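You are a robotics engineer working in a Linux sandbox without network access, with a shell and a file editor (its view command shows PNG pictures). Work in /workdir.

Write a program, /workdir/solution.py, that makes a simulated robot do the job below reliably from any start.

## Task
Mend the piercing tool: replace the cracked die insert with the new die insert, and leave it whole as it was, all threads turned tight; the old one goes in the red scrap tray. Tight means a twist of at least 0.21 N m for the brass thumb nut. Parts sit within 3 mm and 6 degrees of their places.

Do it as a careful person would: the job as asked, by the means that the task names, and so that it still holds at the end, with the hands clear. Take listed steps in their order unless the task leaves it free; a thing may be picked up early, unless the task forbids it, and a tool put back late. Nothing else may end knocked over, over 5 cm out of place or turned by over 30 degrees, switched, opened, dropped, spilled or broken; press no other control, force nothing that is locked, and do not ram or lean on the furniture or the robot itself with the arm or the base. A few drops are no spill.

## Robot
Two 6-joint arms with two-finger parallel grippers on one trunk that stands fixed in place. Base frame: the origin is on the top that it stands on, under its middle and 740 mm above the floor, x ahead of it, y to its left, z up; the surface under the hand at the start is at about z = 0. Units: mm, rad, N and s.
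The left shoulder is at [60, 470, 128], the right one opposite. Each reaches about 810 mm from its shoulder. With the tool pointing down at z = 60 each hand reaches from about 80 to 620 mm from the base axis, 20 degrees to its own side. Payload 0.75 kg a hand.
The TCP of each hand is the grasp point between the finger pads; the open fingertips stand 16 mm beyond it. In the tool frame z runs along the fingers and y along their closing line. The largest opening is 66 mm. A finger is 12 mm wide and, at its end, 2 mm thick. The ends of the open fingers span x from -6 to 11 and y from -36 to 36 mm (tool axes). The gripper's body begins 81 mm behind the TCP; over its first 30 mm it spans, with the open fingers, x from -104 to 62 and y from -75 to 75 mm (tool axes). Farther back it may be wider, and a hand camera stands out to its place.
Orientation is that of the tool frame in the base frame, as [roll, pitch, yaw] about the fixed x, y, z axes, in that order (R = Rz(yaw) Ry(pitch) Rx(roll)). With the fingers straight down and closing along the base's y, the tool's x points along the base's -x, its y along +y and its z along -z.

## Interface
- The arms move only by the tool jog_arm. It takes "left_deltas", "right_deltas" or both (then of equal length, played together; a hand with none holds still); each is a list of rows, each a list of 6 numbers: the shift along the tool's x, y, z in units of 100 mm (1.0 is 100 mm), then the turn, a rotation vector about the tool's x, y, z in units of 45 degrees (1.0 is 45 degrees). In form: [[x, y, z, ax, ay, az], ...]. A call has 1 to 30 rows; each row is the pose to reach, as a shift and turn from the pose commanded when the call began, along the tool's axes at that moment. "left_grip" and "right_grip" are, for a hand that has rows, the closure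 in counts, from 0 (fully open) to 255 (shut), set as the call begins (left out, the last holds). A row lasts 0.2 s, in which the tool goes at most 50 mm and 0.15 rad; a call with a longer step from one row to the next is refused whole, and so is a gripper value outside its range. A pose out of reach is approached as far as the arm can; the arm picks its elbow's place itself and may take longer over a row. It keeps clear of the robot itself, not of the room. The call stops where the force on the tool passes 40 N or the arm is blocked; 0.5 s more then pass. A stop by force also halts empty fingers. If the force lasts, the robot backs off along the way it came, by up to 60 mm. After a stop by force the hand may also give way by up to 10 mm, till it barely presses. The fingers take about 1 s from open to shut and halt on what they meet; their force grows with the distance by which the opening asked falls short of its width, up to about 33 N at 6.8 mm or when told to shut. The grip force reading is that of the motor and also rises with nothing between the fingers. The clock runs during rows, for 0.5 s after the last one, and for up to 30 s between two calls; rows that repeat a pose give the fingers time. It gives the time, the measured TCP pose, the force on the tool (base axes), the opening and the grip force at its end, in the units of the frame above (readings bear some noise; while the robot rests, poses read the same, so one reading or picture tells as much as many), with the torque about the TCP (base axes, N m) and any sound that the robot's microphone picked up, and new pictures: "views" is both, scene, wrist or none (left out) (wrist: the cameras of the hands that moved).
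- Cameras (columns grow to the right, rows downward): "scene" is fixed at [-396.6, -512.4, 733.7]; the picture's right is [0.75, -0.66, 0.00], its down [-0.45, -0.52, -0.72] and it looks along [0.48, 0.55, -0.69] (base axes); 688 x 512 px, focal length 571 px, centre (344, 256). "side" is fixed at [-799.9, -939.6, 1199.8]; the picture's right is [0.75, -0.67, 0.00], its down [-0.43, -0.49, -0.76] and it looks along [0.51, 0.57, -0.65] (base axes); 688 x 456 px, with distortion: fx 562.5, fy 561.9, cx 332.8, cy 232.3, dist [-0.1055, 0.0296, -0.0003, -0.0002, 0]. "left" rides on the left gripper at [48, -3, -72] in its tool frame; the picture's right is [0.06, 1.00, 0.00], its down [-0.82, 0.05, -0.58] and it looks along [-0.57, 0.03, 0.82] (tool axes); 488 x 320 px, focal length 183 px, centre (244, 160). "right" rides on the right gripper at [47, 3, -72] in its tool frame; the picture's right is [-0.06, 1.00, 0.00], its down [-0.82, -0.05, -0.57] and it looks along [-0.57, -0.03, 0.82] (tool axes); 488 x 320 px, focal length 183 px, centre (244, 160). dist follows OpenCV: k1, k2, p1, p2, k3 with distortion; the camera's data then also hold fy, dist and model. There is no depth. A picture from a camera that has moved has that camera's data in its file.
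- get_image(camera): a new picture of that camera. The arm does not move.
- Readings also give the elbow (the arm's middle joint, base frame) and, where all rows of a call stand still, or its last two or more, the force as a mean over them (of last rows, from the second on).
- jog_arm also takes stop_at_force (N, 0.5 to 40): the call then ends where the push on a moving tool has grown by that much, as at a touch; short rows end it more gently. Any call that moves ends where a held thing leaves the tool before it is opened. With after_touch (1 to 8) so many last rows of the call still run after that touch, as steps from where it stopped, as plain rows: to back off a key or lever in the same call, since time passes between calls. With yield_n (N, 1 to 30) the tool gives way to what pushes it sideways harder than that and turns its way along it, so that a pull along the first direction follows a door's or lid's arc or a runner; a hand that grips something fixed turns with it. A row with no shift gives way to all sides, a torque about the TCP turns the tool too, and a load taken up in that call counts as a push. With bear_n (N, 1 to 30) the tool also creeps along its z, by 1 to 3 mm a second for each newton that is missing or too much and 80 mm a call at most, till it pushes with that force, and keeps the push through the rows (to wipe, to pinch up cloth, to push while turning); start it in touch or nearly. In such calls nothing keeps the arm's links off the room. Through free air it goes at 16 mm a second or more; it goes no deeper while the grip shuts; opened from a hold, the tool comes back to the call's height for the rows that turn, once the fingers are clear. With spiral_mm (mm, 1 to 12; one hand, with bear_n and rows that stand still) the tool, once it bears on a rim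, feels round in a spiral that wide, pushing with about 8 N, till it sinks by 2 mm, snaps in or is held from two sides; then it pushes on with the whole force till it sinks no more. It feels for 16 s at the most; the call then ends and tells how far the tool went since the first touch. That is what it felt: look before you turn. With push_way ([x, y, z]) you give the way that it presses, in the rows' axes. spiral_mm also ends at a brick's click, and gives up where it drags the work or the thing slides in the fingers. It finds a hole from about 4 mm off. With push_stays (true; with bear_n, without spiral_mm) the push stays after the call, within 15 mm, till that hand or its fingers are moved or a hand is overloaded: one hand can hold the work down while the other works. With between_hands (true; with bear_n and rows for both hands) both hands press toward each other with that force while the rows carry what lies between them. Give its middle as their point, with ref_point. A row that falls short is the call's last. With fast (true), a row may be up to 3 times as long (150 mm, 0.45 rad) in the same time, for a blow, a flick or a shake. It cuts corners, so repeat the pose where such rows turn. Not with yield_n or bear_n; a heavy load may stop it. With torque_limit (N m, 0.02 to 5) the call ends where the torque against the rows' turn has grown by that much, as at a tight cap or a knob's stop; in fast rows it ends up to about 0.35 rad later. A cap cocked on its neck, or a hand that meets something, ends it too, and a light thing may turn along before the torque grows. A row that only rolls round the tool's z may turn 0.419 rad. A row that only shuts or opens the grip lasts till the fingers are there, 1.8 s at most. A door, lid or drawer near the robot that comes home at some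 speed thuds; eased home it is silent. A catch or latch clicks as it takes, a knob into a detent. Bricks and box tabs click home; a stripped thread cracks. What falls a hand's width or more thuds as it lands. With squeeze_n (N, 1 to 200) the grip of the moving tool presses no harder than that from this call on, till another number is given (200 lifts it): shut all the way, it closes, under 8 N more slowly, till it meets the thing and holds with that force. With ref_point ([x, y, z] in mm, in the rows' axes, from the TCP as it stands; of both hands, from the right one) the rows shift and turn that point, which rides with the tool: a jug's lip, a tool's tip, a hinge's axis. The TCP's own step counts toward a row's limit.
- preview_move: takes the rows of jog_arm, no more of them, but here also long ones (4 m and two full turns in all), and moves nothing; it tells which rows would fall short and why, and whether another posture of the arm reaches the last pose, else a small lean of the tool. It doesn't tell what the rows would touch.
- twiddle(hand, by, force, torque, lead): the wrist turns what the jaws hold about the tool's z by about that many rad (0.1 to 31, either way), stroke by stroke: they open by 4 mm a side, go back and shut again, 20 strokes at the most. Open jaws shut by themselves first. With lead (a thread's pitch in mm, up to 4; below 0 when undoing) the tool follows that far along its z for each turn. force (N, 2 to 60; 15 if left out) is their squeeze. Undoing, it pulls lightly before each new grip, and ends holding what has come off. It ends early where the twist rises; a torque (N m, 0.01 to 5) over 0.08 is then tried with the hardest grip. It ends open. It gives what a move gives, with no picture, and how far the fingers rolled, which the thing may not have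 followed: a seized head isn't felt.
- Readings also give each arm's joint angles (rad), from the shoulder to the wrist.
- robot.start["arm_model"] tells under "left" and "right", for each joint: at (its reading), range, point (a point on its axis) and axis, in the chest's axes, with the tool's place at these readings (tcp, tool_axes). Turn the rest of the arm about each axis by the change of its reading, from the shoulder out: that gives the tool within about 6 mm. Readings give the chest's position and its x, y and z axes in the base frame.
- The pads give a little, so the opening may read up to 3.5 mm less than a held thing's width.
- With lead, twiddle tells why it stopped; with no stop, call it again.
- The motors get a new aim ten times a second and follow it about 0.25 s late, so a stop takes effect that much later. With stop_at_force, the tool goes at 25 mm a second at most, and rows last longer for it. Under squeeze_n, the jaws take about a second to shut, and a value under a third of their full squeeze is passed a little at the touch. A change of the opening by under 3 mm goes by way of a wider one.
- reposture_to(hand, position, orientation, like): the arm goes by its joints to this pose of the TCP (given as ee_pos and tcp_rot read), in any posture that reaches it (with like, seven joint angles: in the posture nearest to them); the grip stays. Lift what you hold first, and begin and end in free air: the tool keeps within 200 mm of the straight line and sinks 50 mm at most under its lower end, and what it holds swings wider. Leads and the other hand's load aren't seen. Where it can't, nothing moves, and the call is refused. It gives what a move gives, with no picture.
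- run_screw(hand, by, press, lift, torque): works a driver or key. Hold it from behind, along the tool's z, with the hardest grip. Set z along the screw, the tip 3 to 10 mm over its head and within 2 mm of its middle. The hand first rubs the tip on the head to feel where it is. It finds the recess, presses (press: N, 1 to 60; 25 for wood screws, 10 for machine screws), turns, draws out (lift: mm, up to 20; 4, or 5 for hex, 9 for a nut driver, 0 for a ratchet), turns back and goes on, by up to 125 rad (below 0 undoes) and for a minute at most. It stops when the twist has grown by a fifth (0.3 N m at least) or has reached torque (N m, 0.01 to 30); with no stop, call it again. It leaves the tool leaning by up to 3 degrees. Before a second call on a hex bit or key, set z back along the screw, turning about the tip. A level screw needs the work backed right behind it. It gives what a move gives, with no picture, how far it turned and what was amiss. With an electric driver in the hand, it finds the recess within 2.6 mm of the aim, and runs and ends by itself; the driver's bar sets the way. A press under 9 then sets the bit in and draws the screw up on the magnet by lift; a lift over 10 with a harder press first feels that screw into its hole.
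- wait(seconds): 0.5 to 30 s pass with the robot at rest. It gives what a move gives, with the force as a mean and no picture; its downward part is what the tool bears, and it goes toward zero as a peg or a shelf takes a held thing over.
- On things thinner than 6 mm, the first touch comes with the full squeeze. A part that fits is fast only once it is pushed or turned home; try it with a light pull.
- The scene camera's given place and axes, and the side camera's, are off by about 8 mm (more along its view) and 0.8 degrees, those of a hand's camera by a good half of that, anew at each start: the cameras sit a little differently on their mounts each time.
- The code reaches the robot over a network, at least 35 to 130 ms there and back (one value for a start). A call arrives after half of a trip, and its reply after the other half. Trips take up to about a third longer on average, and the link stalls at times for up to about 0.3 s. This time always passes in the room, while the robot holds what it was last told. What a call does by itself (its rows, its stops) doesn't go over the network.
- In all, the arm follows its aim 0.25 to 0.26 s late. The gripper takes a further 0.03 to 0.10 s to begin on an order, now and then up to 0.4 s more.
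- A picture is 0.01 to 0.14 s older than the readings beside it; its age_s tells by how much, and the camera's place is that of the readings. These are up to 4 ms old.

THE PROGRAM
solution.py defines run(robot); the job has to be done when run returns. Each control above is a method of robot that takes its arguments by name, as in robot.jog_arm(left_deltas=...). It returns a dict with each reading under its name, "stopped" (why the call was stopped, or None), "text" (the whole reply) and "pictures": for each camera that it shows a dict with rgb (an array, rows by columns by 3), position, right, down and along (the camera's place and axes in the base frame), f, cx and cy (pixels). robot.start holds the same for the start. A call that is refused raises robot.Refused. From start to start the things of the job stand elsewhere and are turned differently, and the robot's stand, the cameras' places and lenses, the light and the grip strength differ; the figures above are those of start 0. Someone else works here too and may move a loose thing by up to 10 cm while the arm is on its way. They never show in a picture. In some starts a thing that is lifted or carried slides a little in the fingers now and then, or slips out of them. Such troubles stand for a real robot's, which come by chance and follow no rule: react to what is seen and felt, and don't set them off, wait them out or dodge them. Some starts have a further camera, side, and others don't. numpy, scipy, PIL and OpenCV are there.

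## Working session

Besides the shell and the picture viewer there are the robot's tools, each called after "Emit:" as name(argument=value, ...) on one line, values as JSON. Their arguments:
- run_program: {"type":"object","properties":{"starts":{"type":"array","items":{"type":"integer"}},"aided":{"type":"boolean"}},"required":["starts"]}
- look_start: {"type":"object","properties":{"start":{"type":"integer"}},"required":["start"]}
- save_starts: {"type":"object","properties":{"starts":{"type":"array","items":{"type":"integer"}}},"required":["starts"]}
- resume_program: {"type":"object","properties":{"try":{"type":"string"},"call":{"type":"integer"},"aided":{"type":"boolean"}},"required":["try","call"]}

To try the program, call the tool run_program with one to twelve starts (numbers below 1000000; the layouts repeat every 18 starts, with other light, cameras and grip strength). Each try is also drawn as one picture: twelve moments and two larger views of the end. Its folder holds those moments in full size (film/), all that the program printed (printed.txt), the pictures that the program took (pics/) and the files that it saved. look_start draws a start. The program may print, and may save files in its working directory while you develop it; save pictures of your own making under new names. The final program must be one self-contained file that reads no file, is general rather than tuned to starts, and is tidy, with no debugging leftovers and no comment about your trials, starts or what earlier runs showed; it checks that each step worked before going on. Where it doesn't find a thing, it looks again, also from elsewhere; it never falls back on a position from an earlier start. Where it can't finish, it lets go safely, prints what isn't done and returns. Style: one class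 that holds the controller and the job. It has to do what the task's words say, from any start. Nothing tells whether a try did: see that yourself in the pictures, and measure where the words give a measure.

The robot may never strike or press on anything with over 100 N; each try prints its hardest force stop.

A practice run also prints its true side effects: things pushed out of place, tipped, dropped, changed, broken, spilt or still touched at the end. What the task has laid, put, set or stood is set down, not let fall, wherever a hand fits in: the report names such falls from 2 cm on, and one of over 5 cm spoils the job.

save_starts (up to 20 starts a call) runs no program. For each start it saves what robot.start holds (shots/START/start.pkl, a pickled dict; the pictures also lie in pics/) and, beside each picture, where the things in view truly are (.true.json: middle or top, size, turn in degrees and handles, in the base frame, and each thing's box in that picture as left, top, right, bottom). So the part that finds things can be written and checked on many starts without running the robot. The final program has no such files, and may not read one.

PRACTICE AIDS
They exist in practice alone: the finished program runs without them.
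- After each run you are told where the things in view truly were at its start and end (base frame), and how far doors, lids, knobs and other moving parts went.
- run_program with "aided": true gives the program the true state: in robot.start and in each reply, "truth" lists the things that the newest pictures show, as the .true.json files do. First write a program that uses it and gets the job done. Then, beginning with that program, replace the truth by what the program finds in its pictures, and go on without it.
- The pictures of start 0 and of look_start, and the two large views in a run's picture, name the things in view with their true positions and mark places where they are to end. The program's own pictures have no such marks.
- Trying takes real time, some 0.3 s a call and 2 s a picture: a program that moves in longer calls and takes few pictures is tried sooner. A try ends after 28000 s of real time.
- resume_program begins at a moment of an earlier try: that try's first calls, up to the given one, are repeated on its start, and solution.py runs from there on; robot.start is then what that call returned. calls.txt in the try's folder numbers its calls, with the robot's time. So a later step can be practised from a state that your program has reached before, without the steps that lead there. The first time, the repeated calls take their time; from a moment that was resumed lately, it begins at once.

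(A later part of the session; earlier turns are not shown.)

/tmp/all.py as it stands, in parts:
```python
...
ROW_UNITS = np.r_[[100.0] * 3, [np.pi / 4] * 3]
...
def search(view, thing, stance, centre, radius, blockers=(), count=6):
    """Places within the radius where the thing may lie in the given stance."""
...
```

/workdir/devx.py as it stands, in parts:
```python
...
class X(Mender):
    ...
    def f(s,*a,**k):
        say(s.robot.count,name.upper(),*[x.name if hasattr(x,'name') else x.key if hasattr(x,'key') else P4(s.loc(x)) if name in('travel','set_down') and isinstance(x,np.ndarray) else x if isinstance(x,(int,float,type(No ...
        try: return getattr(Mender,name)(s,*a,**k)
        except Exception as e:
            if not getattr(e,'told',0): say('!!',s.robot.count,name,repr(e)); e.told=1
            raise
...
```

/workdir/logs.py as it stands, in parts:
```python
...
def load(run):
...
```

```bash
cd /workdir && cat core.py logs.py | head -120; for s in 61 76 75; do d=$(ls -d runs/025_*$s); echo == $d; awk '/SCREW/{c++} c==1' $d/dev.txt | head -32 | cut -c1-220; done
```

```text
import glob
_src=''.join(open(_f).read() for _f in sorted(glob.glob('/workdir/src/*.py'))); open('/tmp/all.py','w').write(_src); exec(compile(_src,'/tmp/all.py','exec'))
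from logs import *
from mont import mont
def canvas(view,k=2,gam=0.7):
    im=(255*(np.clip(view.image,0,255)/255)**gam).astype('u1')[:,:,::-1]
    return cv2.resize(im,None,fx=k,fy=k,interpolation=cv2.INTER_CUBIC)
def dots(im,uv,k=2,col=(0,255,0)):
    for u,v in np.round((np.asarray(uv)+0.5)*k-0.5).astype(int):
        if 0<=u<im.shape[1] and 0<=v<im.shape[0]: im[v,u]=col
def readpose(r,h):
    T=pose(r[h+'_ee_pos']); T[:3,:3]=Rotation.from_euler('xyz',r[h+'_tcp_rot']).as_matrix(); return T
def nominal(h):
    s=1 if h=='right' else -1
    cam=pose([47.4,2.8*s,-71.7]); r=np.array([-.06*s,.998,0]); a=np.array([-.574,-.0345*s,.818])
    cam[:3,:3]=Rotation.from_matrix(np.c_[r,np.cross(a,r),a]).as_matrix(); return cam
def calib(views,h):
    M=[]
    for v in views:
        f=fit(v,finger_shape(66),inv(nominal(h)),np.eye(4),[3,3,6,.005,.005,.005],reaches=(24,16,10,6,4,2,1.5)); M.append(six(inv(nominal(h))@inv(f.T)))
    m=np.median(M,0); return nominal(h)@pose(m[:3],m[3:]),np.array(M)
def fitdims(build,P,items,keys,its=3,fitf=False):
    """items: Records with view,T,blockers; refines dims P (dict) and the poses"""
    for it in range(its):
        H=np.zeros((len(keys)+1,)*2); g=np.zeros(len(keys)+1); sh=build(P); res=[]
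        alts=[build({**P,k:P[k]+1e-4}) for k in keys]
        for o in items:
            f=fit(o.view,sh,o.T,o.T,[30,30,30,.3,.3,.3],o.blockers,reaches=(3,2,1.5)); o.T=f.T; o.score=f.score
            seen=outline(o.view,sh,o.T,o.blockers); dist,idx=cKDTree(sh.edges[:,:3]).query(seen.points); ok=dist<1e-6
            reach=3 if it<its-2 else 1.5
            off,st=find_edges(o.view,seen,reach); w=ok*seen.weight*np.clip((st-2.5)/12,0,1)/(1+(off/(0.35*reach))**2)
            d=lambda pts,T=o.T:((project(o.view,apply(T,pts))-seen.uv)*seen.normal).sum(1)/1e-4*ok
            A=np.array([d(a.edges[idx,:3]) if len(a.edges)==len(sh.edges) else 0*off for a in alts]+[((seen.uv-o.view.centre)*seen.normal).sum(1)/o.view.f*fitf]).T
            B=np.array([d(seen.points,o.T@pose(e[:3],e[3:])) for e in 1e-4*np.eye(6)]).T
            Q=np.linalg.solve(B.T@(w[:,None]*B)+1e-6*np.eye(6),B.T@(w[:,None]*np.c_[A,off])); R=np.c_[A,off]-B@Q
            H+=R[:,:-1].T@(w[:,None]*R[:,:-1]); g+=R[:,:-1].T@(w*R[:,-1]); res.append(np.median(abs(off[w>.3])))
        H+=np.eye(len(H))*.05; step=np.linalg.solve(H,g)
        for k,s in zip(keys,step): P[k]+=s
        for o in items: o.view.f+=step[-1]
    sd=.4*np.sqrt(np.diag(np.linalg.inv(H)))
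    print(' '.join(f'{k}={P[k]:.2f}({s:.2f})' for k,s in zip(keys,sd)),'f',round(items[0].view.f,2),'res',np.median(res).round(3),'scores',np.percentile([o.score for o in items],[0,10,50,100]))
    return P
def views(run,only=None):
    """hand views of a run made with devx: list of (view, call number, truth)"""
    L={e[0]:e for e in load(run)}; out=[]
    with open(rundir(run)+'/views.pkl','rb') as f:
        while True:
            try: d=pickle.load(f)
            except EOFError: break
            if only is not None and d['n'] not in only: continue
            v=make_view(pic(run,L[d['n']],d['hand'])); mask_fingers(v,d['mount'],d['opening']); v.__dict__.update(d); v.truth=L[v.n][3].get('truth'); out.append(v)
    return out
def crop(v,P,half,k=6,shape=None,T=None):
    u=project(v,np.asarray(P,float)); im=canvas(v,k)
    if shape is not None: dots(im,outline(v,shape,T).uv,k); dots(im,outline(v,shape,T).uv+1/k,k)
    im=np.pad(im,((half*k,)*2,(half*k,)*2,(0,0))); x,y=np.clip(np.round(u),0,v.size-1).astype(int)*k
    return im[y:y+2*half*k,x:x+2*half*k]
def moved(sh,x,z): return placed(sh,flat(x,0,z))
import pickle,cv2,glob,os,re,numpy as np
np.set_printoptions(precision=2,suppress=True,linewidth=220)
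def rundir(run):
    run=str(run)
    if os.path.isdir(run): return run
    a,_,b=run.partition(':')
    return glob.glob(f'/workdir/runs/{int(a):03d}_'+(f'start{b}' if b else '*'))[0]
def load(run):
    run=rundir(run); L=[]
    with open(run+'/log.pkl','rb') as f:
        while True:
            try: L.append(pickle.load(f))
            except (EOFError,pickle.UnpicklingError): break
    for cam in ('left','right','scene','side'):
        files=sorted(glob.glob(f'{run}/pics/*_{cam}.png'),key=lambda f:[int(x) for x in re.findall(r'\d+',os.path.basename(f))])
        E=[e for e in L if cam in e[3]['pictures']]
        if len(E)!=len(files): print('picture count differs',cam,len(E),len(files)); files=files[len(files)-len(E):] if len(files)>len(E) else [None]*(len(E)-len(files))+files
        for e,f in zip(E,files): e[3]['pictures'][cam]['file']=f
    return L
def pic(run,entry,cam):
    p=dict(entry[3]['pictures'][cam]); p['rgb']=cv2.imread(p['file'])[:,:,::-1].copy(); return p
== runs/025_start61
45 SCREW first thumb nut -1 cpu 44
45 REST left cpu 44
45 TRAVEL right (-55.0 0.0 119.5 | 33.4) cpu 44
     47 move r 31 (-55.0 0.0 119.5 | 33.4) miss [ 0.3  1.5  1.3  0.2 -0.2 -0. ] Fz -1 o 65.7
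     48 look r 0.90 314 [-0.2  0.  -0.6 -0.9 -0.6  0. ]
     49 move r 8 (-55.0 0.0 82.5 | 33.4) miss [ 1.6 -0.7  1.3 -0.1 -0.2  0.3] Fz -0 o 41.8
     50 look r 0.96 225 [ 0.5  0.  -0.1 -0.4  0.  -0.2]
       nut 0.00 -> -0.27 TRUE [130.0, -55.0, 67.0] yaw -90.0 tilt 0
     51 move r 3 (-55.0 0.0 77.2 | 33.4) miss [-0.3 -0.4 -0.7  0.  -0.1 -0. ] Fz 1 o 41.8
     53 roll -4.45 (-55.4 0.1 77.2 | -72.3) twist -0.02 o 27.6
     56 roll 4.44 (-52.7 36.1 74.6 | 38.5) twist 0.87 o 39.7
     57 look r 0.80 294 [ 0.2 -0.5  0.7  0.6  1.2 -0.3]
       nut 0.61 -> 0.80 TRUE [130.0, -55.0, 68.0] yaw 169.0 tilt 0
     58 move r 12 (-55.0 0.0 78.3 | 33.4) miss [ 3.2 36.1 -2.9  3.7  0.1  2.6] Fz -5 o 38.8
   # 59 ['stopped in row 12 (right hand): the force on the tool passed its limit at 40 N (the readings are from after the stop); the commanded pose is now the measured one']
!! 59 screw InterruptedError('the right arm was stopped: stopped in row 12 (right hand): the force on the tool passed its limit at 40 N (the readings are from after the stop); the commanded pose is now the measured one')
59 RECOVER cpu 44
     61 move r 7 (-51.3 42.6 118.6 | 37.6) miss [-1.4 -2.7 -5.3 -0.5  0.8 -0.1] Fz -2 o 55.5
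61 BRING first thumb nut None cpu 44
== runs/025_start76
46 SCREW first thumb nut -1 cpu 43
46 REST left cpu 43
46 TRAVEL right (-55.0 0.0 119.5 | 37.2) cpu 43
     47 move r 24 (-55.0 0.0 119.5 | 37.2) miss [-0.3 -1.1 -0.6 -0.   0.1 -0.1] Fz -0 o 65.9
     48 look r 0.88 352 [-0.3  0.3 -0.2 -0.2 -0.2  0.1]
     49 move r 8 (-55.0 0.0 82.5 | 37.2) miss [ 0.5  0.9  1.  -0.  -0.1 -0.1] Fz -2 o 41.9
     50 look r 0.86 282 [ 0.2  0.4 -0.3 -0.3  0.3 -0.1]
       nut 0.00 -> -0.02 TRUE [130.0, -55.0, 67.0] yaw -90.0 tilt 0
     51 move r 2 (-55.0 0.0 77.5 | 37.2) miss [ 0.   0.4  0.  -0.   0.1 -0.2] Fz -3 o 41.9
     53 roll -4.45 (-54.9 -1.3 78.5 | -68.1) twist -0.02 o 28.1
     56 roll 4.45 (-54.9 0.7 75.9 | 37.9) twist 0.00 o 42.1
     57 look r 0.89 292 [-0.   0.1 -0.2 -0.2 -0.  -0.5]
       nut 0.87 -> 0.85 TRUE [130.0, -55.0, 68.0] yaw 168.0 tilt 0
     58 move r 1 (-55.0 0.0 78.3 | 37.2) miss [ 0.3  0.9 -0.2  0.  -0.2  0.1] Fz -2 o 42.1
     59 move r 1 (-55.0 0.0 78.3 | 37.2) miss [ 0.1 -0.5  0.1 -0.4 -0.1  0.3] Fz -1 o 42.1
     61 roll -4.45 (-55.3 -0.7 79.3 | -68.0) twist 0.01 o 28.9
     64 roll 4.45 (-55.8 0.5 77.2 | 37.7) twist 0.03 o 41.9
     65 look r 0.87 283 [-0.1  0.1 -0.5 -0.2  0.1 -0.3]
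       nut 1.74 -> 1.84 TRUE [130.0, -55.0, 69.0] yaw 62.0 tilt 0
     66 move r 1 (-55.0 0.0 79.3 | 37.2) miss [-0.2 -0.3  0.2  0.   0.  -0.1] Fz 0 o 41.9
     68 roll -4.45 (-55.4 0.0 80.5 | -68.8) twist -0.09 o 27.0
     71 roll 4.44 (-55.2 0.3 78.2 | 37.9) twist 0.07 o 41.9
     72 look r 0.87 288 [ 0.1  0.3 -0.2 -0.1 -0.  -0.1]
       nut 2.73 -> 2.59 TRUE [130.0, -55.0, 70.0] yaw -45.0 tilt 0
     73 move r 1 (-55.0 0.0 80.1 | 37.2) miss [-0.4  0.3 -2.   0.1  0.3 -0.1] Fz -0 o 41.9
     74 move r 1 (-55.0 0.0 80.1 | 37.2) miss [-0.4  0.6 -1.5  0.1  0.3  0.2] Fz -3 o 41.9
     76 roll -4.45 (-55.4 -0.2 79.7 | -68.1) twist -0.01 o 28.6
     79 roll 4.45 (-55.6 1.1 77.2 | 37.6) twist 0.01 o 41.6
     80 look r 0.88 289 [-0.  -0.1 -0.1 -0.1  0.1 -0.2]
       nut 3.47 -> 3.55 TRUE [130.0, -55.0, 71.0] yaw -150.0 tilt 0
     81 move r 2 (-55.0 0.0 81.1 | 37.2) miss [ 0.5  0.7  0.2  0.2 -0.1 -0. ] Fz -1 o 41.6
     83 roll -4.45 (-54.8 -1.3 82.2 | -68.4) twist -0.02 o 27.8
== runs/025_start75
49 SCREW first thumb nut -1 cpu 46
49 REST left cpu 46
49 TRAVEL right (-55.0 0.0 119.5 | 36.8) cpu 46
     50 move r 24 (-55.0 0.0 119.5 | 36.8) miss [ 0.4 -0.2  1.5 -0.2 -0.3 -0. ] Fz 0 o 65.9
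     51 look r 0.89 369 [-5.2 -1.5  1.9 -0.6 -0.1  0.1]
     52 move r 9 (-55.0 0.0 82.5 | 36.8) miss [ 1.3  0.9 -0.3  0.1  0.  -0. ] Fz 0 o 41.8
     53 look r 0.94 260 [-0.9  0.1  0.3 -0.2 -0.2  0.2]
       nut 0.00 -> -0.19 TRUE [130.0, -55.0, 67.0] yaw -90.0 tilt 0
     54 move r 2 (-55.0 0.0 77.3 | 36.8) miss [-0.5 -0.3 -1.7 -0.   0.1  0.1] Fz -2 o 41.8
     55 move r 1 (-55.0 0.0 77.3 | 36.8) miss [-0.1 -0.7 -0.9 -0.1  0.   0.1] Fz -3 o 41.8
     57 roll -4.45 (-51.7 -2.9 76.5 | -68.7) twist -0.01 o 28.8
     60 roll 4.45 (-56.4 -0.0 74.6 | 37.1) twist 0.03 o 41.8
     61 look r 0.94 239 [-1.6  0.1  0.9 -0.2 -0.1  0. ]
       nut 0.70 -> 0.88 TRUE [130.0, -55.0, 68.0] yaw 165.0 tilt 0
     62 move r 2 (-55.0 0.0 78.4 | 36.8) miss [-0.1 -0.4 -1.1 -0.2  0.1 -0. ] Fz 0 o 41.8
     64 roll -4.45 (-51.4 -2.4 77.6 | -68.9) twist -0.01 o 28.8
     67 roll 4.44 (-55.4 -0.7 76.4 | 37.3) twist 0.07 o 41.8
     68 look r 0.96 242 [-1.  -0.1  0.7 -0.3 -0.1 -0.2]
       nut 1.77 -> 1.78 TRUE [130.0, -55.0, 69.0] yaw 59.0 tilt 0
     69 move r 1 (-55.0 0.0 79.3 | 36.8) miss [-0.2  0.  -0.5 -0.   0.  -0.1] Fz -2 o 41.8
     71 roll -4.45 (-51.6 -2.1 79.4 | -68.8) twist -0.04 o 27.0
     74 roll 4.45 (-56.1 -0.0 78.1 | 37.4) twist 0.07 o 41.8
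     75 look r 0.94 241 [-0.9  0.2  0.6 -0.2  0.  -0.1]
       nut 2.66 -> 2.61 TRUE [130.0, -55.0, 70.0] yaw -47.0 tilt 0
     76 move r 1 (-55.0 0.0 80.1 | 36.8) miss [-0.8 -0.3 -0.8 -0.   0.2  0. ] Fz -1 o 41.8
     77 move r 1 (-55.0 0.0 80.1 | 36.8) miss [ 0.4 -0.1 -0.5 -0.  -0.1  0. ] Fz -2 o 41.8
     79 roll -4.45 (-51.0 -2.5 80.1 | -68.6) twist -0.05 o 28.8
     82 roll 4.45 (-56.0 -0.3 78.9 | 37.0) twist 0.03 o 41.8
     83 look r 0.94 234 [-0.5  0.1  0.4 -0.1 -0.1 -0.1]
       nut 3.50 -> 3.64 TRUE [130.0, -55.0, 71.0] yaw -152.0 tilt 0
     84 move r 1 (-55.0 0.0 81.1 | 36.8) miss [ 0.2 -0.1  0.1  0.   0.  -0.3] Fz -4 o 41.8
     86 roll -4.45 (-51.1 -2.3 82.1 | -69.2) twist -0.06 o 28.4
```

```bash
cd /workdir && cat > t43.py <<'E'
from core import *
import sys
def show(run,a,b,h='right'):
    print('==',run)
    for n,name,kw,r in load(run):
        if a<=n<=b and name!='get_image':
            d=np.array(kw[h+'_deltas'])*ROW_UNITS
            print(n,len(d),d[-1],{k:v for k,v in kw.items() if 'deltas' not in k},'t',r['t'],'\n     pos',r[h+'_ee_pos'],'rot',r[h+'_tcp_rot'],'q',r[h+'_joint angles'],'F',r[h+'_contact_force'],'M',r[h+'_moment'],'o',r[h+'_opening'])
show('25:61',51,58)
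E
python3 t43.py; grep -n -B12 -A3 '40 N' runs/025_start76/dev.txt | cut -c1-200; grep -n -B8 -A6 'roll 4.* (-5..\. 3' runs/020_start43/dev.txt | cut -c1-200 | head -40
```

```text
== 25:61
51 8 [-0.96 -1.39  6.59  0.   -0.    0.  ] {} t 156.5 
     pos [127.0, -52.9, 78.8] rot [-3.133, -0.035, 2.143] q [1.398, 0.291, 0.0, 1.689, 0.033, 1.14, 2.382] F [0.5, 2.1, 1.2] M [-0.16, 0.11, -0.11] o 41.8
52 3 [0. 0. 0. 0. 0. 0.] {'right_grip': 255} t 158.2 
     pos [126.6, -52.9, 78.8] rot [-3.133, -0.035, 2.14] q [1.398, 0.291, 0.0, 1.689, 0.033, 1.14, 2.384] F [-0.2, 3.6, 0.9] M [-0.35, 0.07, -0.03] o 28.1
53 13 [ 0.    0.   -0.89  0.    0.   -4.45] {'torque_limit': 1.5} t 161.4 
     pos [126.7, -52.9, 79.3] rot [-3.109, 0.018, 0.298] q [1.398, 0.29, 0.0, 1.689, 0.033, 1.14, -2.056] F [0.7, 10.8, 1.4] M [-0.47, 0.03, -0.01] o 27.6
54 2 [-1.13  3.    9.81 -0.02 -0.01  0.01] {} t 162.5 
     pos [126.6, -52.9, 79.3] rot [-3.109, 0.018, 0.3] q [1.398, 0.29, 0.0, 1.689, 0.033, 1.14, -2.058] F [1.8, 9.0, 11.2] M [-0.36, 0.1, 0.03] o 27.6
55 3 [0. 0. 0. 0. 0. 0.] {'right_grip': 93} t 164.8 
     pos [126.7, -52.6, 79.2] rot [-3.107, 0.016, 0.3] q [1.398, 0.29, 0.0, 1.691, 0.031, 1.136, -2.056] F [0.4, 4.9, 1.6] M [-0.34, 0.15, -0.03] o 41.4
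56 11 [0.   0.   0.   0.   0.   4.44] {} t 167.6 
     pos [90.8, -50.4, 77.0] rot [-3.091, -0.071, 2.23] q [1.457, 0.291, 0.0, 1.7, 0.094, 1.136, 2.325] F [-23.8, 0.2, -0.2] M [-0.45, 0.09, 0.91] o 39.7
58 17 [ 2.8   2.09 -9.53 -0.02 -0.   -0.01] {} t 172.1 
     pos [90.7, -49.2, 77.1] rot [-3.086, -0.052, 2.194] q [1.461, 0.302, 0.0, 1.681, 0.086, 1.157, 2.372] F [-21.7, 1.0, -4.6] M [0.34, 0.74, 0.16] o 38.8
562-   traces 431 first thumb nut f183 18s ['0.80 44 [130. -62.  77.] t5', '0.80 39 [130. -60.  77.] t56', '0.71 15 [138. -47.  61.] t77', '0.62 19 [125. -41.  58.] t41']
563-       offers ['0.86 z75 t0', '0.86 z75 t1', '0.86 z75 t1', '0.85 z75 t0', '0.45 z78 t73', '0.45 z78 t73']
564-       recognise first thumb nut True [129.5 -59.3  74.7] yaw 0 tilt 0 TRUE [130.0, -55.0, 74.0] yaw -69.0 tilt 0
565-431 SCREW first thumb nut -1 cpu 136
566-431 REST left cpu 136
567-431 TRAVEL right (-55.0 0.0 126.5 | 37.2) cpu 136
568-     433 move r 29 (-55.0 0.0 126.5 | 37.2) miss [-1.4  2.6 -1.8  0.   0.3 -0.1] Fz -2 o 65.9
569-     434 look r 0.87 300 [-0.5 -1.3  2.   1.2  0.1  0.7]
570-     435 move r 8 (-55.0 0.0 89.5 | 37.2) miss [ 1.9 -0.4  1.  -0.  -0.3 -0. ] Fz 2 o 41.9
571-     436 look r 0.92 289 [ 0.7  0.5 -1.  -0.6  0.2 -0.1]
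572-       nut 7.00 -> 7.75 TRUE [130.0, -55.0, 74.0] yaw -69.0 tilt 0
573-     437 move r 2 (-55.0 0.0 85.3 | 37.2) miss [-0.2  0.1  0.3  0.1  0.  -0. ] Fz -2 o 41.9
574:   # 439 ['stopped in row 7 (right hand): the force on the tool passed its limit at 40 N (the readings are from after the stop); the commanded pose is now the measured one']
575-     439 roll -4.45 (-64.5 19.1 85.7 | 122.8) twist 0.09 o 0.0
576-     442 roll 1.45 (-53.7 29.2 82.0 | 43.9) twist 0.99 o 43.5
577-     443 look r 0.82 388 [ 0.2 -0.  -0.5 -0.  -0.2 -0.2]
```

```bash
cd /workdir && cat > t44.py <<'E'
import re,glob,numpy as np
for d in sorted(glob.glob('runs/02[05]_*')+glob.glob('runs/019_*')):
    out=[]
    for k,b in enumerate(open(d+'/dev.txt').read().split(' SCREW ')[1:]):
        b=re.split(r' PICK | BRING ',b)[0]
        R=np.array([[float(x) for x in m] for m in re.findall(r'(\d+) roll (\S+) \((\S+) (\S+) (\S+) \| (\S+)\)',b)])
        if not len(R): continue
        off=np.hypot(abs(R[:,2])-55,R[:,3]); i=off.argmax()
        out.append('%s%.0f(%d %.1f)'%(re.search(r'look (\w)',b)[1],off.max(),R[i,0],R[i,1]))
    print(d[5:],*out)
E
python3 t44.py
```

```text
019_start36 r2(102 4.4) l3(215 4.4) r5(435 -4.4) l3(604 -2.0)
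019_start37 l3(111 -2.1)
019_start40 r3(119 4.5) l2(175 4.4)
019_start45 r3(65 4.4) l31(168 4.4) r23(444 -2.0) l6(563 -4.4)
019_start49 r4(104 4.4) l3(210 4.4) r23(499 -2.0) l9(640 -4.5)
019_start52 r45(72 4.4) l26(162 4.4)
020_start38 r2(88 4.4) l31(164 4.4) r4(500 -2.0) l33(594 -4.4)
020_start39 r2(53 4.4) l3(168 4.5) r2(412 -4.5) l2(541 -4.5)
020_start41 r2(58 4.5) l2(214 4.4) r2(446 -4.4) l4(509 -4.5)
020_start42 r2(122 -4.5) l31(161 4.4) r2(459 -4.5) l3(532 4.5)
020_start43 r36(69 4.5) l31(171 4.4) r3(452 -2.0) l5(571 -2.0)
020_start44 r35(81 4.4) l3(192 4.5) r3(527 -4.5) l3(638 -4.4)
020_start46 r3(52 4.4) l32(164 4.4) r6(499 -2.0) l3(638 -2.0)
020_start51 l3(66 4.4) l2(195 4.4) l34(508 -2.0) l2(586 4.5)
020_start70 r2(119 4.4) l26(154 4.4) r21(460 -2.0) l5(540 -4.4)
025_start61 r36(56 4.4) r2(116 4.4) l3(164 4.5) r3(425 -4.4) l2(575 -2.0)
025_start62 r3(102 -4.5) l3(219 4.5) r27(425 -4.5) l3(544 -2.0)
025_start64 r3(81 4.4) l31(160 4.5) r3(428 -4.5) l2(585 -2.0)
025_start65 r2(82 4.4) l2(197 4.4) r2(411 -4.4) l2(583 -2.0)
025_start66 r3(64 4.4) l3(218 4.5) r3(461 -2.0) l3(548 -4.4)
025_start67 r3(102 4.5) l31(158 4.5) r2(456 -2.0) l34(550 -4.4)
025_start68 r2(87 4.4) l3(225 4.4) r2(442 -4.4) l2(538 -4.5)
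025_start69 l2(117 4.4) l2(205 4.4) l2(445 -2.0) l4(557 -2.0)
025_start72 r1(54 4.4) l2(216 4.5)
025_start73 r3(71 -4.5) l2(226 4.5) r23(490 -2.0) l3(584 4.5)
025_start75 r6(107 -4.5) l2(159 4.4) r2(453 -4.4) l2(561 4.5)
025_start76 r2(100 4.5) l3(170 -4.5) r29(442 1.4) r28(532 -4.4) l5(672 -2.0)
```

```bash
cd /workdir && cat > t44.py <<'E'
import re,glob,numpy as np
for d in sorted(glob.glob('runs/02[05]_*')+glob.glob('runs/019_*')):
    for k,b in enumerate(open(d+'/dev.txt').read().split(' SCREW ')[1:]):
        b=re.split(r' PICK | BRING ',b)[0]
        R=np.array([[float(x) for x in m] for m in re.findall(r'(\d+) roll (\S+) \((\S+) (\S+) (\S+) \| (\S+)\) twist (\S+) o (\S+)',b)])
        if not len(R): continue
        off=np.hypot(abs(R[:,2])-55,R[:,3])
        for i in np.where(off>7)[0]: print(d[5:],k,re.search(r'look (\w)',b)[1],'%d/%d'%(i,len(R)),R[i].tolist())
E
python3 t44.py; d=runs/025_start64;  grep -n -B8 -A12 '160 roll' $d/dev.txt | cut -c1-200
```

```text
019_start45 1 l 5/18 [168.0, 4.43, 63.9, -29.5, 75.8, -116.3, 0.54, 40.9]
019_start45 2 r 17/27 [444.0, -2.0, -59.8, -23.0, 74.0, -82.7, -0.7, 41.8]
019_start49 2 r 17/43 [499.0, -1.99, -61.8, -21.9, 74.7, -83.4, -0.48, 41.8]
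019_start49 3 l 15/41 [640.0, -4.45, 54.8, 8.5, 75.8, 130.7, -0.1, 41.4]
019_start52 0 r 2/18 [61.0, -4.45, -52.2, 17.6, 77.5, -97.6, -0.62, 21.8]
019_start52 0 r 3/18 [64.0, 4.4, -39.5, 29.0, 76.8, 14.0, 0.52, 42.1]
019_start52 0 r 5/18 [72.0, 4.44, -32.7, 39.0, 73.3, 13.5, 0.53, 39.8]
019_start52 0 r 7/18 [80.0, 4.44, -49.5, 7.5, 75.8, 10.5, 0.08, 41.7]
019_start52 1 l 3/18 [162.0, 4.44, 69.9, -21.5, 75.6, -95.5, 0.6, 42.5]
019_start52 1 l 13/18 [201.0, 4.45, 68.8, -21.8, 75.8, -95.4, 0.65, 42.1]
020_start38 1 l 1/20 [164.0, 4.44, 63.1, -30.1, 76.3, -117.9, 0.54, 40.5]
020_start38 1 l 3/20 [173.0, 4.44, 63.3, -30.0, 74.7, -117.3, 0.62, 41.0]
020_start38 3 l 11/24 [594.0, -4.44, 50.8, 32.9, 75.2, 129.7, -0.39, 40.2]
020_start42 1 l 1/20 [161.0, 4.43, 60.2, -30.9, 73.7, -120.4, 0.6, 43.5]
020_start43 0 r 1/20 [60.0, 4.43, -52.1, 35.9, 75.4, 38.2, 0.46, 39.4]
020_start43 0 r 3/20 [69.0, 4.45, -52.3, 36.1, 75.2, 37.9, 0.47, 38.8]
020_start43 1 l 1/20 [164.0, 4.43, 59.5, -30.6, 75.8, -122.6, 0.55, 40.0]
020_start43 1 l 3/20 [171.0, 4.43, 61.4, -30.6, 76.3, -121.9, 0.75, 41.0]
020_start44 0 r 3/20 [81.0, 4.43, -52.8, 35.1, 75.3, 40.2, 0.48, 38.9]
020_start46 1 l 3/20 [164.0, 4.44, 63.0, -30.6, 74.7, -118.8, 0.42, 45.3]
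020_start51 2 l 19/25 [508.0, -2.0, -49.4, -33.3, 75.2, 112.1, -0.31, 40.1]
020_start70 1 l 1/20 [154.0, 4.44, 70.6, -21.2, 75.1, -94.8, 0.56, 41.6]
020_start70 1 l 3/20 [162.0, 4.44, 68.8, -21.5, 75.5, -95.4, 0.45, 42.0]
020_start70 2 r 13/28 [427.0, -4.43, -67.5, -16.2, 74.5, -99.6, -0.36, 41.2]
020_start70 2 r 17/28 [442.0, -2.0, -64.3, -16.3, 74.4, -99.5, -0.33, 42.2]
020_start70 2 r 21/28 [460.0, -2.0, -67.5, -16.3, 75.2, -99.8, -0.41, 42.4]
025_start61 0 r 1/2 [56.0, 4.44, -52.7, 36.1, 74.6, 38.5, 0.87, 39.7]
025_start62 2 r 15/22 [425.0, -4.45, -61.2, -25.8, 76.1, -73.4, -0.59, 40.9]
025_start62 2 r 17/22 [433.0, -2.0, -59.8, -25.7, 74.1, -73.8, -0.72, 42.3]
025_start64 1 l 1/20 [160.0, 4.45, 62.6, -29.9, 75.8, -119.1, 0.44, 40.6]
025_start67 1 l 1/20 [158.0, 4.45, 60.9, -30.1, 75.4, -118.3, 0.46, 40.9]
025_start67 3 l 11/29 [550.0, -4.44, 49.0, 33.3, 73.3, 128.3, -0.61, 40.9]
025_start67 3 l 13/29 [559.0, -4.44, 50.0, 33.3, 74.4, 129.0, -0.47, 41.2]
025_start73 2 r 19/27 [490.0, -2.0, -60.1, -22.3, 74.3, -84.5, -0.35, 41.6]
025_start76 2 r 0/4 [439.0, -4.45, -64.5, 19.1, 85.7, 122.8, 0.09, 0.0]
025_start76 2 r 1/4 [442.0, 1.45, -53.7, 29.2, 82.0, 43.9, 0.99, 43.5]
025_start76 3 r 11/26 [532.0, -4.44, -61.7, -26.8, 76.0, -71.7, -0.55, 41.0]
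025_start76 3 r 19/26 [562.0, -2.0, -59.8, -26.7, 76.0, -71.6, -0.57, 41.0]
206-149 TRAVEL left (55.0 0.0 119.5 | -122.3) cpu 47
207-     151 move l 40 (55.0 0.0 119.5 | -122.3) miss [ 1.  -2.1 -0.2  0.2  0.   0.2] Fz 0 o 66.0
208-     152 look l 0.94 583 [ 0.3  0.  -0.6 -0.2 -0.5 -0.1]
209-     153 move l 8 (55.0 0.0 82.5 | -122.3) miss [-1.6  1.3 -1.5  0.4 -0.1  0. ] Fz -0 o 42.0
210-     154 look l 0.93 387 [ 0.1  0.4 -0.5 -0.2 -0.1  0.1]
211-       nut 0.00 -> 0.37 TRUE [180.0, 5.0, 67.0] yaw -90.0 tilt 0
212-     155 move l 2 (55.0 0.0 77.9 | -122.3) miss [ 0.2  0.3 -0.2  0.2 -0.1  0.1] Fz -4 o 42.0
213-     157 roll -4.45 (54.3 0.8 78.8 | 131.9) twist -0.02 o 26.9
214:     160 roll 4.45 (62.6 -29.9 75.8 | -119.1) twist 0.44 o 40.6
215-     161 look l 0.89 507 [ 0.6  0.5 -1.1  0.1  0.6 -0.2]
216-       nut 1.25 -> 0.31 TRUE [180.0, 5.0, 68.0] yaw 156.0 tilt 0
217-     162 move l 10 (55.0 0.0 77.8 | -122.3) miss [-1.1  1.2 -1.9 -0.1  0.   0.1] Fz 0 o 41.8
218-     163 move l 1 (55.0 0.0 77.8 | -122.3) miss [ 1.  -0.1 -1.6  0.1 -0.3  0.2] Fz -2 o 41.8
219-     164 move l 1 (55.0 0.0 77.8 | -122.3) miss [-0.8 -0.4 -0.1  0.1  0.1 -0.1] Fz -2 o 41.8
220-     166 roll -4.45 (54.1 1.5 78.5 | 131.9) twist 0.02 o 28.7
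221-     169 roll 4.44 (56.3 -0.6 75.5 | -121.8) twist -0.04 o 41.7
222-     170 look l 0.95 311 [ 1.1 -0.5  0.   0.3  0.9 -0.2]
223-       nut 1.19 -> 1.57 TRUE [180.0, 5.0, 69.0] yaw 3.0 tilt 0
224-     171 move l 2 (55.0 0.0 79.1 | -122.3) miss [-0.2  0.5 -1.9  0.  -0.2  0.2] Fz -2 o 41.7
225-     172 move l 1 (55.0 0.0 79.1 | -122.3) miss [ 1.4  0.7 -2.2  0.1 -0.  -0.1] Fz -2 o 41.7
226-     173 move l 1 (55.0 0.0 79.1 | -122.3) miss [-0.3 -0.1  2.4 -0.1  0.1 -0.1] Fz -2 o 41.7
```

```bash
cd /workdir && sed -i 's/^show(.*/show("25:76",435,446)/' t43.py && python3 t43.py; sed -n 535,561p runs/025_start76/dev.txt | cut -c1-200;  sed -n 577,600p runs/025_start76/dev.txt | cut -c1-200
```

```text
== 25:76
435 13 [-0.18  3.2  36.83 -0.   -0.    0.  ] {'right_grip': 93} t 994.2 
     pos [130.6, -52.9, 89.1] rot [3.141, 0.002, 2.241] q [1.403, 0.293, 0.0, 1.649, 0.0, 1.199, 2.302] F [1.6, 9.1, 2.4] M [-0.29, 0.06, 0.01] o 41.9
437 6 [-0.52 -1.7   3.99 -0.   -0.   -0.  ] {} t 996.4 
     pos [129.6, -55.1, 85.0] rot [-3.14, 0.004, 2.241] q [1.405, 0.293, 0.0, 1.665, -0.002, 1.187, 2.306] F [-0.3, -0.6, -1.9] M [0.37, 0.05, -0.02] o 41.9
438 3 [0. 0. 0. 0. 0. 0.] {'right_grip': 255} t 997.8 
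     pos [129.4, -54.7, 84.9] rot [3.141, 0.002, 2.241] q [1.405, 0.293, 0.0, 1.667, 0.0, 1.183, 2.306] F [2.6, 13.4, 3.9] M [-0.42, 0.08, 0.01] o 27.3
439 13 [ 0.    0.   -0.89  0.    0.   -4.45] {'torque_limit': 1.5} t 999.6 
     pos [111.0, -64.0, 85.2] rot [-3.124, -0.05, -2.545] q [1.433, 0.284, 0.0, 1.679, 0.028, 1.225, 0.826] F [-5.1, -8.5, -1.2] M [-0.33, -0.08, 0.1] o 0.0
440 2 [ 1.32 -1.78  8.63  0.02  0.02  0.  ] {} t 1000.6 
     pos [111.0, -64.0, 85.1] rot [-3.124, -0.051, -2.547] q [1.433, 0.284, 0.0, 1.679, 0.028, 1.225, 0.827] F [-3.8, -4.7, 10.1] M [-0.36, -0.08, 0.05] o 0.0
441 3 [0. 0. 0. 0. 0. 0.] {'right_grip': 93} t 1002.8 
     pos [111.4, -64.0, 85.2] rot [-3.122, -0.049, -2.546] q [1.433, 0.284, 0.0, 1.679, 0.026, 1.225, 0.827] F [0.2, -3.8, -1.5] M [0.23, 0.06, 0.0] o 41.3
442 4 [0.   0.   0.   0.   0.   1.45] {} t 1004.2 
     pos [100.6, -53.6, 81.5] rot [-3.103, -0.023, 2.362] q [1.454, 0.298, 0.0, 1.67, 0.045, 1.189, 2.215] F [-8.6, 15.6, -4.9] M [-0.69, 0.1, 1.02] o 43.5
444 15 [-3.67 21.53 -9.85 -0.07  0.03  0.04] {} t 1008.1 
     pos [134.9, -53.8, 83.8] rot [3.135, 0.005, 2.236] q [1.396, 0.297, 0.0, 1.663, -0.009, 1.178, 2.306] F [-1.0, -2.1, -1.5] M [0.18, 0.04, -0.05] o 41.3
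445 7 [ 2.09 -2.99  0.43  0.01  0.   -0.01] {} t 1010.1 
     pos [130.9, -54.3, 84.1] rot [3.142, 0.005, 2.241] q [1.403, 0.297, 0.0, 1.662, -0.003, 1.185, 2.304] F [-2.1, -5.7, -2.2] M [-0.16, -0.05, 0.01] o 41.3
446 6 [ 0.35 -0.48 -0.08  0.    0.   -0.  ] {} t 1011.9 
     pos [130.0, -54.3, 84.2] rot [-3.138, 0.004, 2.243] q [1.403, 0.297, 0.0, 1.663, 0.0, 1.185, 2.302] F [-2.2, -12.1, -2.3] M [0.1, -0.09, -0.03] o 41.3
     415 look r 0.92 402 [ 0.1 -0.2 -0.  -0.2  0.1  0. ]
       held 0.92 62 [ 0.1 -0.  -0.2 -0.   0.2  0. ] at [ 0.2 -0.1 17. ] TRUE [129.0, -54.0, 89.0] yaw -69.0 tilt 0
     416 move r 3 (-54.9 0.1 94.5 | -180.0) miss [ 0.4  0.4  1.5  0.1  0.  -0. ] Fz -3 o 27.0
     417 move r 2 (-54.9 0.1 93.5 | -180.0) miss [-0.2  0.3 -1.1 -0.  -0.1  0.1] Fz -2 o 27.0
     418 touch r 4 (-54.9 0.4 86.0 | -179.9) miss [-0.2 -0.2  0.9 -0.   0.1 -0. ] Fz 4 o 27.0
     419 touch r 5 (-54.9 0.4 80.0 | -179.9) miss [-0.7 -0.5  3.7 -0.   0.3 -0.1] Fz 18 o 27.0
419 LET_GO right cpu 68
     422 move r 7 (-55.7 -0.2 125.7 | -180.0) miss [ 1.   0.1 -1.4 -0.   0.  -0. ] Fz 0 o 40.8
     423 look r 0.92 424 [ 0.3  0.4  0.4 -0.1  0.3  0.1]
       measure first thumb nut True 0.91 80 [-0.  -0.9  3.9  0.   0.  -0. ] (129.4 -61.0 70.6 | 88.3) TRUE [130.0, -55.0, 74.0] yaw -69.0 tilt 0
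423 LOCATE first thumb nut cpu 69
   traces 425 first thumb nut f649 14s ['0.95 23 [151. -78.  53.] t2', '0.92 29 [132. -62.  73.] t0', '0.90 20 [175. -98.  31.] t2', '0.89 17 [149. -76.  56.] t50']
   traces 425 first thumb nut f479 13s ['0.84 12 [128. -56.  74.] t176', '0.83 12 [130. -58.  74.] t4', '0.81 15 [132. -63.  84.] t150']
425 VISIT first thumb nut  cpu 96
425 REST right cpu 96
425 TRAVEL right (-394.0 -244.3 190.0 | 103.7) cpu 96
     426 move r 18 (-394.0 -244.3 190.0 | 103.7) miss [-1.5  0.9 -2.  -0.  -0.1 -0.3] Fz -4 o 65.9
426 TRAVEL left (6.6 -20.4 146.4 | 1.7) cpu 96
     427 move l 20 (6.6 -20.4 146.4 | 1.7) miss [ 0.1  0.7 -1.5  0.1 -0.2  0.2] Fz 2 o 65.9
     428 look l 0.89 277 [ 0.3  0.2 -0.3 -0.2  0.2  0.1]
428 REST left cpu 97
428 TRAVEL left (416.8 -219.8 190.0 | 79.7) cpu 97
     429 move l 20 (416.8 -219.8 190.0 | 79.7) miss [ 0.5  0.5 -0.1  0.3  0.  -0.2] Fz 0 o 65.9
429 TRAVEL right (-153.3 -25.3 146.4 | -178.3) cpu 97
     430 move r 16 (-153.3 -25.3 146.4 | -178.3) miss [-0.1 -0.6  0.4  0.1  0.1  0. ] Fz 2 o 65.9
     431 look r 0.87 289 [ 1.3 -0.3  1.9 -0.1  0.3  0.2]
   traces 431 first thumb nut f183 18s ['0.91 70 [130. -58.  76.] t4', '0.64 21 [126. -77.  53.] t11', '0.60 15 [122. -95.  32.] t18', '0.59 14 [125. -96.  35.] t42']
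     443 look r 0.82 388 [ 0.2 -0.  -0.5 -0.  -0.2 -0.2]
       nut 7.00 -> 7.35 TRUE [130.0, -55.0, 74.0] yaw -123.0 tilt 0
     444 move r 10 (-55.0 0.0 84.9 | 37.2) miss [ 0.9 -5.3 -0.8 -0.5 -0.2 -0.6] Fz -2 o 41.3
     445 move r 2 (-55.0 0.0 84.9 | 37.2) miss [ 0.4 -1.3 -0.5 -0.2  0.  -0.3] Fz -2 o 41.3
     446 move r 1 (-55.0 0.0 84.9 | 37.2) miss [ 0.4 -0.4 -0.4  0.   0.1 -0.2] Fz -2 o 41.3
     448 roll -4.45 (-55.1 -0.7 85.1 | -68.5) twist 0.06 o 27.8
     451 roll 4.44 (-54.8 -0.9 80.1 | 37.7) twist 0.06 o 41.6
     452 look r 0.87 275 [ 0.2  0.4 -0.  -0.5  0.1 -0.4]
       nut 7.00 -> 7.39 TRUE [130.0, -55.0, 74.0] yaw 81.0 tilt 0
     453 move r 7 (-54.7 -1.2 122.0 | 37.6) miss [ 1.1 -0.6 -2.   0.1  0.2 -0. ] Fz -0 o 41.6
453 PICK first thumb nut ('right', 150, 0) cpu 138
453 REST left cpu 138
453 TRAVEL right (-55.0 0.0 129.5 | 150.0) cpu 138
     454 move r 23 (-55.0 0.0 129.5 | 150.0) miss [ 0.4 -0.2  0.7 -0.2 -0.5  0.2] Fz -2 o 65.6
     455 look r 0.87 354 [-0.2  0.5  0.7 -0.2 -0.  -0.1]
       measure first thumb nut True 0.87 74 [-0.5 -0.   0.8 -0.1  0.   0. ] (128.8 -59.4 66.8 | 88.3) TRUE [130.0, -55.0, 74.0] yaw 81.0 tilt 0
     456 move r 4 (-55.0 0.5 107.3 | 150.0) miss [-0.7 -0.3 -1.2  0.1  0.3 -0.2] Fz -1 o 42.7
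     457 look r 0.88 359 [ 0.1  0.3  0.2 -0.   0.1 -0. ]
       measure first thumb nut True 0.94 88 [-0.  -0.   0.4 -0.1  0.   0. ] (128.7 -59.4 67.2 | 88.3) TRUE [130.0, -55.0, 74.0] yaw 81.0 tilt 0
     458 move r 4 (-55.0 0.5 89.7 | 150.0) miss [ 0.4 -1.1 -0.2  0.  -0.  -0.2] Fz 3 o 42.7
     459 move r 2 (-55.0 0.5 85.7 | 150.0) miss [-1.1 -0.8 -0.5 -0.1  0.4 -0.2] Fz -0 o 42.7
     460 move r 1 (-55.0 0.5 85.7 | 150.0) miss [ 0.4 -0.6 -0.5 -0.1 -0.1 -0.1] Fz 3 o 42.7
     462 touch r 6 (-54.6 0.2 94.2 | 149.9) miss [-1.6 -0.3 -1.7 -0.1  0.2  0. ] Fz -10 o 27.0
     463 move r 4 (-54.6 0.2 114.2 | 149.9) miss [-1.2 -0.4  0.1 -0.2  0.1  0. ] Fz -2 o 27.0
```

```bash
cd /workdir && cat > t45.py <<'E'
import re,glob,numpy as np
A=[]
for d in sorted(glob.glob('runs/02[05]_*')+glob.glob('runs/019_*')):
    for m in re.findall(r'(\d+) roll (\S+) \((\S+) (\S+) (\S+) \| (\S+)\) twist (\S+) o (\S+)',open(d+'/dev.txt').read()):
        A.append([float(x) for x in m])
A=np.array(A); off=np.hypot(abs(A[:,2])-55,A[:,3])
for op in (True,False):
    print('open' if op else 'closed')
    for z in range(72,88):
        k=((A[:,7]>35)==op)&(A[:,4]>=z)&(A[:,4]<z+1)&(abs(A[:,1])>.5)
        if k.any(): print(z,k.sum(),(off[k]>7).sum(),'%.1f'%np.percentile(off[k],90))
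E
python3 t45.py
```

```text
open
73 3 3 42.7
74 11 10 33.7
75 100 16 26.2
76 133 6 2.8
77 124 0 2.7
78 123 0 2.2
79 117 0 2.6
80 96 0 2.3
81 110 0 2.2
82 81 1 2.2
83 54 0 2.3
84 14 0 1.9
85 4 0 1.8
closed
75 2 0 1.0
76 26 0 1.5
77 93 1 1.7
78 134 0 1.7
79 127 0 1.8
80 118 0 1.7
81 102 0 1.5
82 131 0 1.6
83 110 0 1.6
84 105 0 1.3
85 51 1 1.9
86 16 0 2.3
87 1 0 0.6
```

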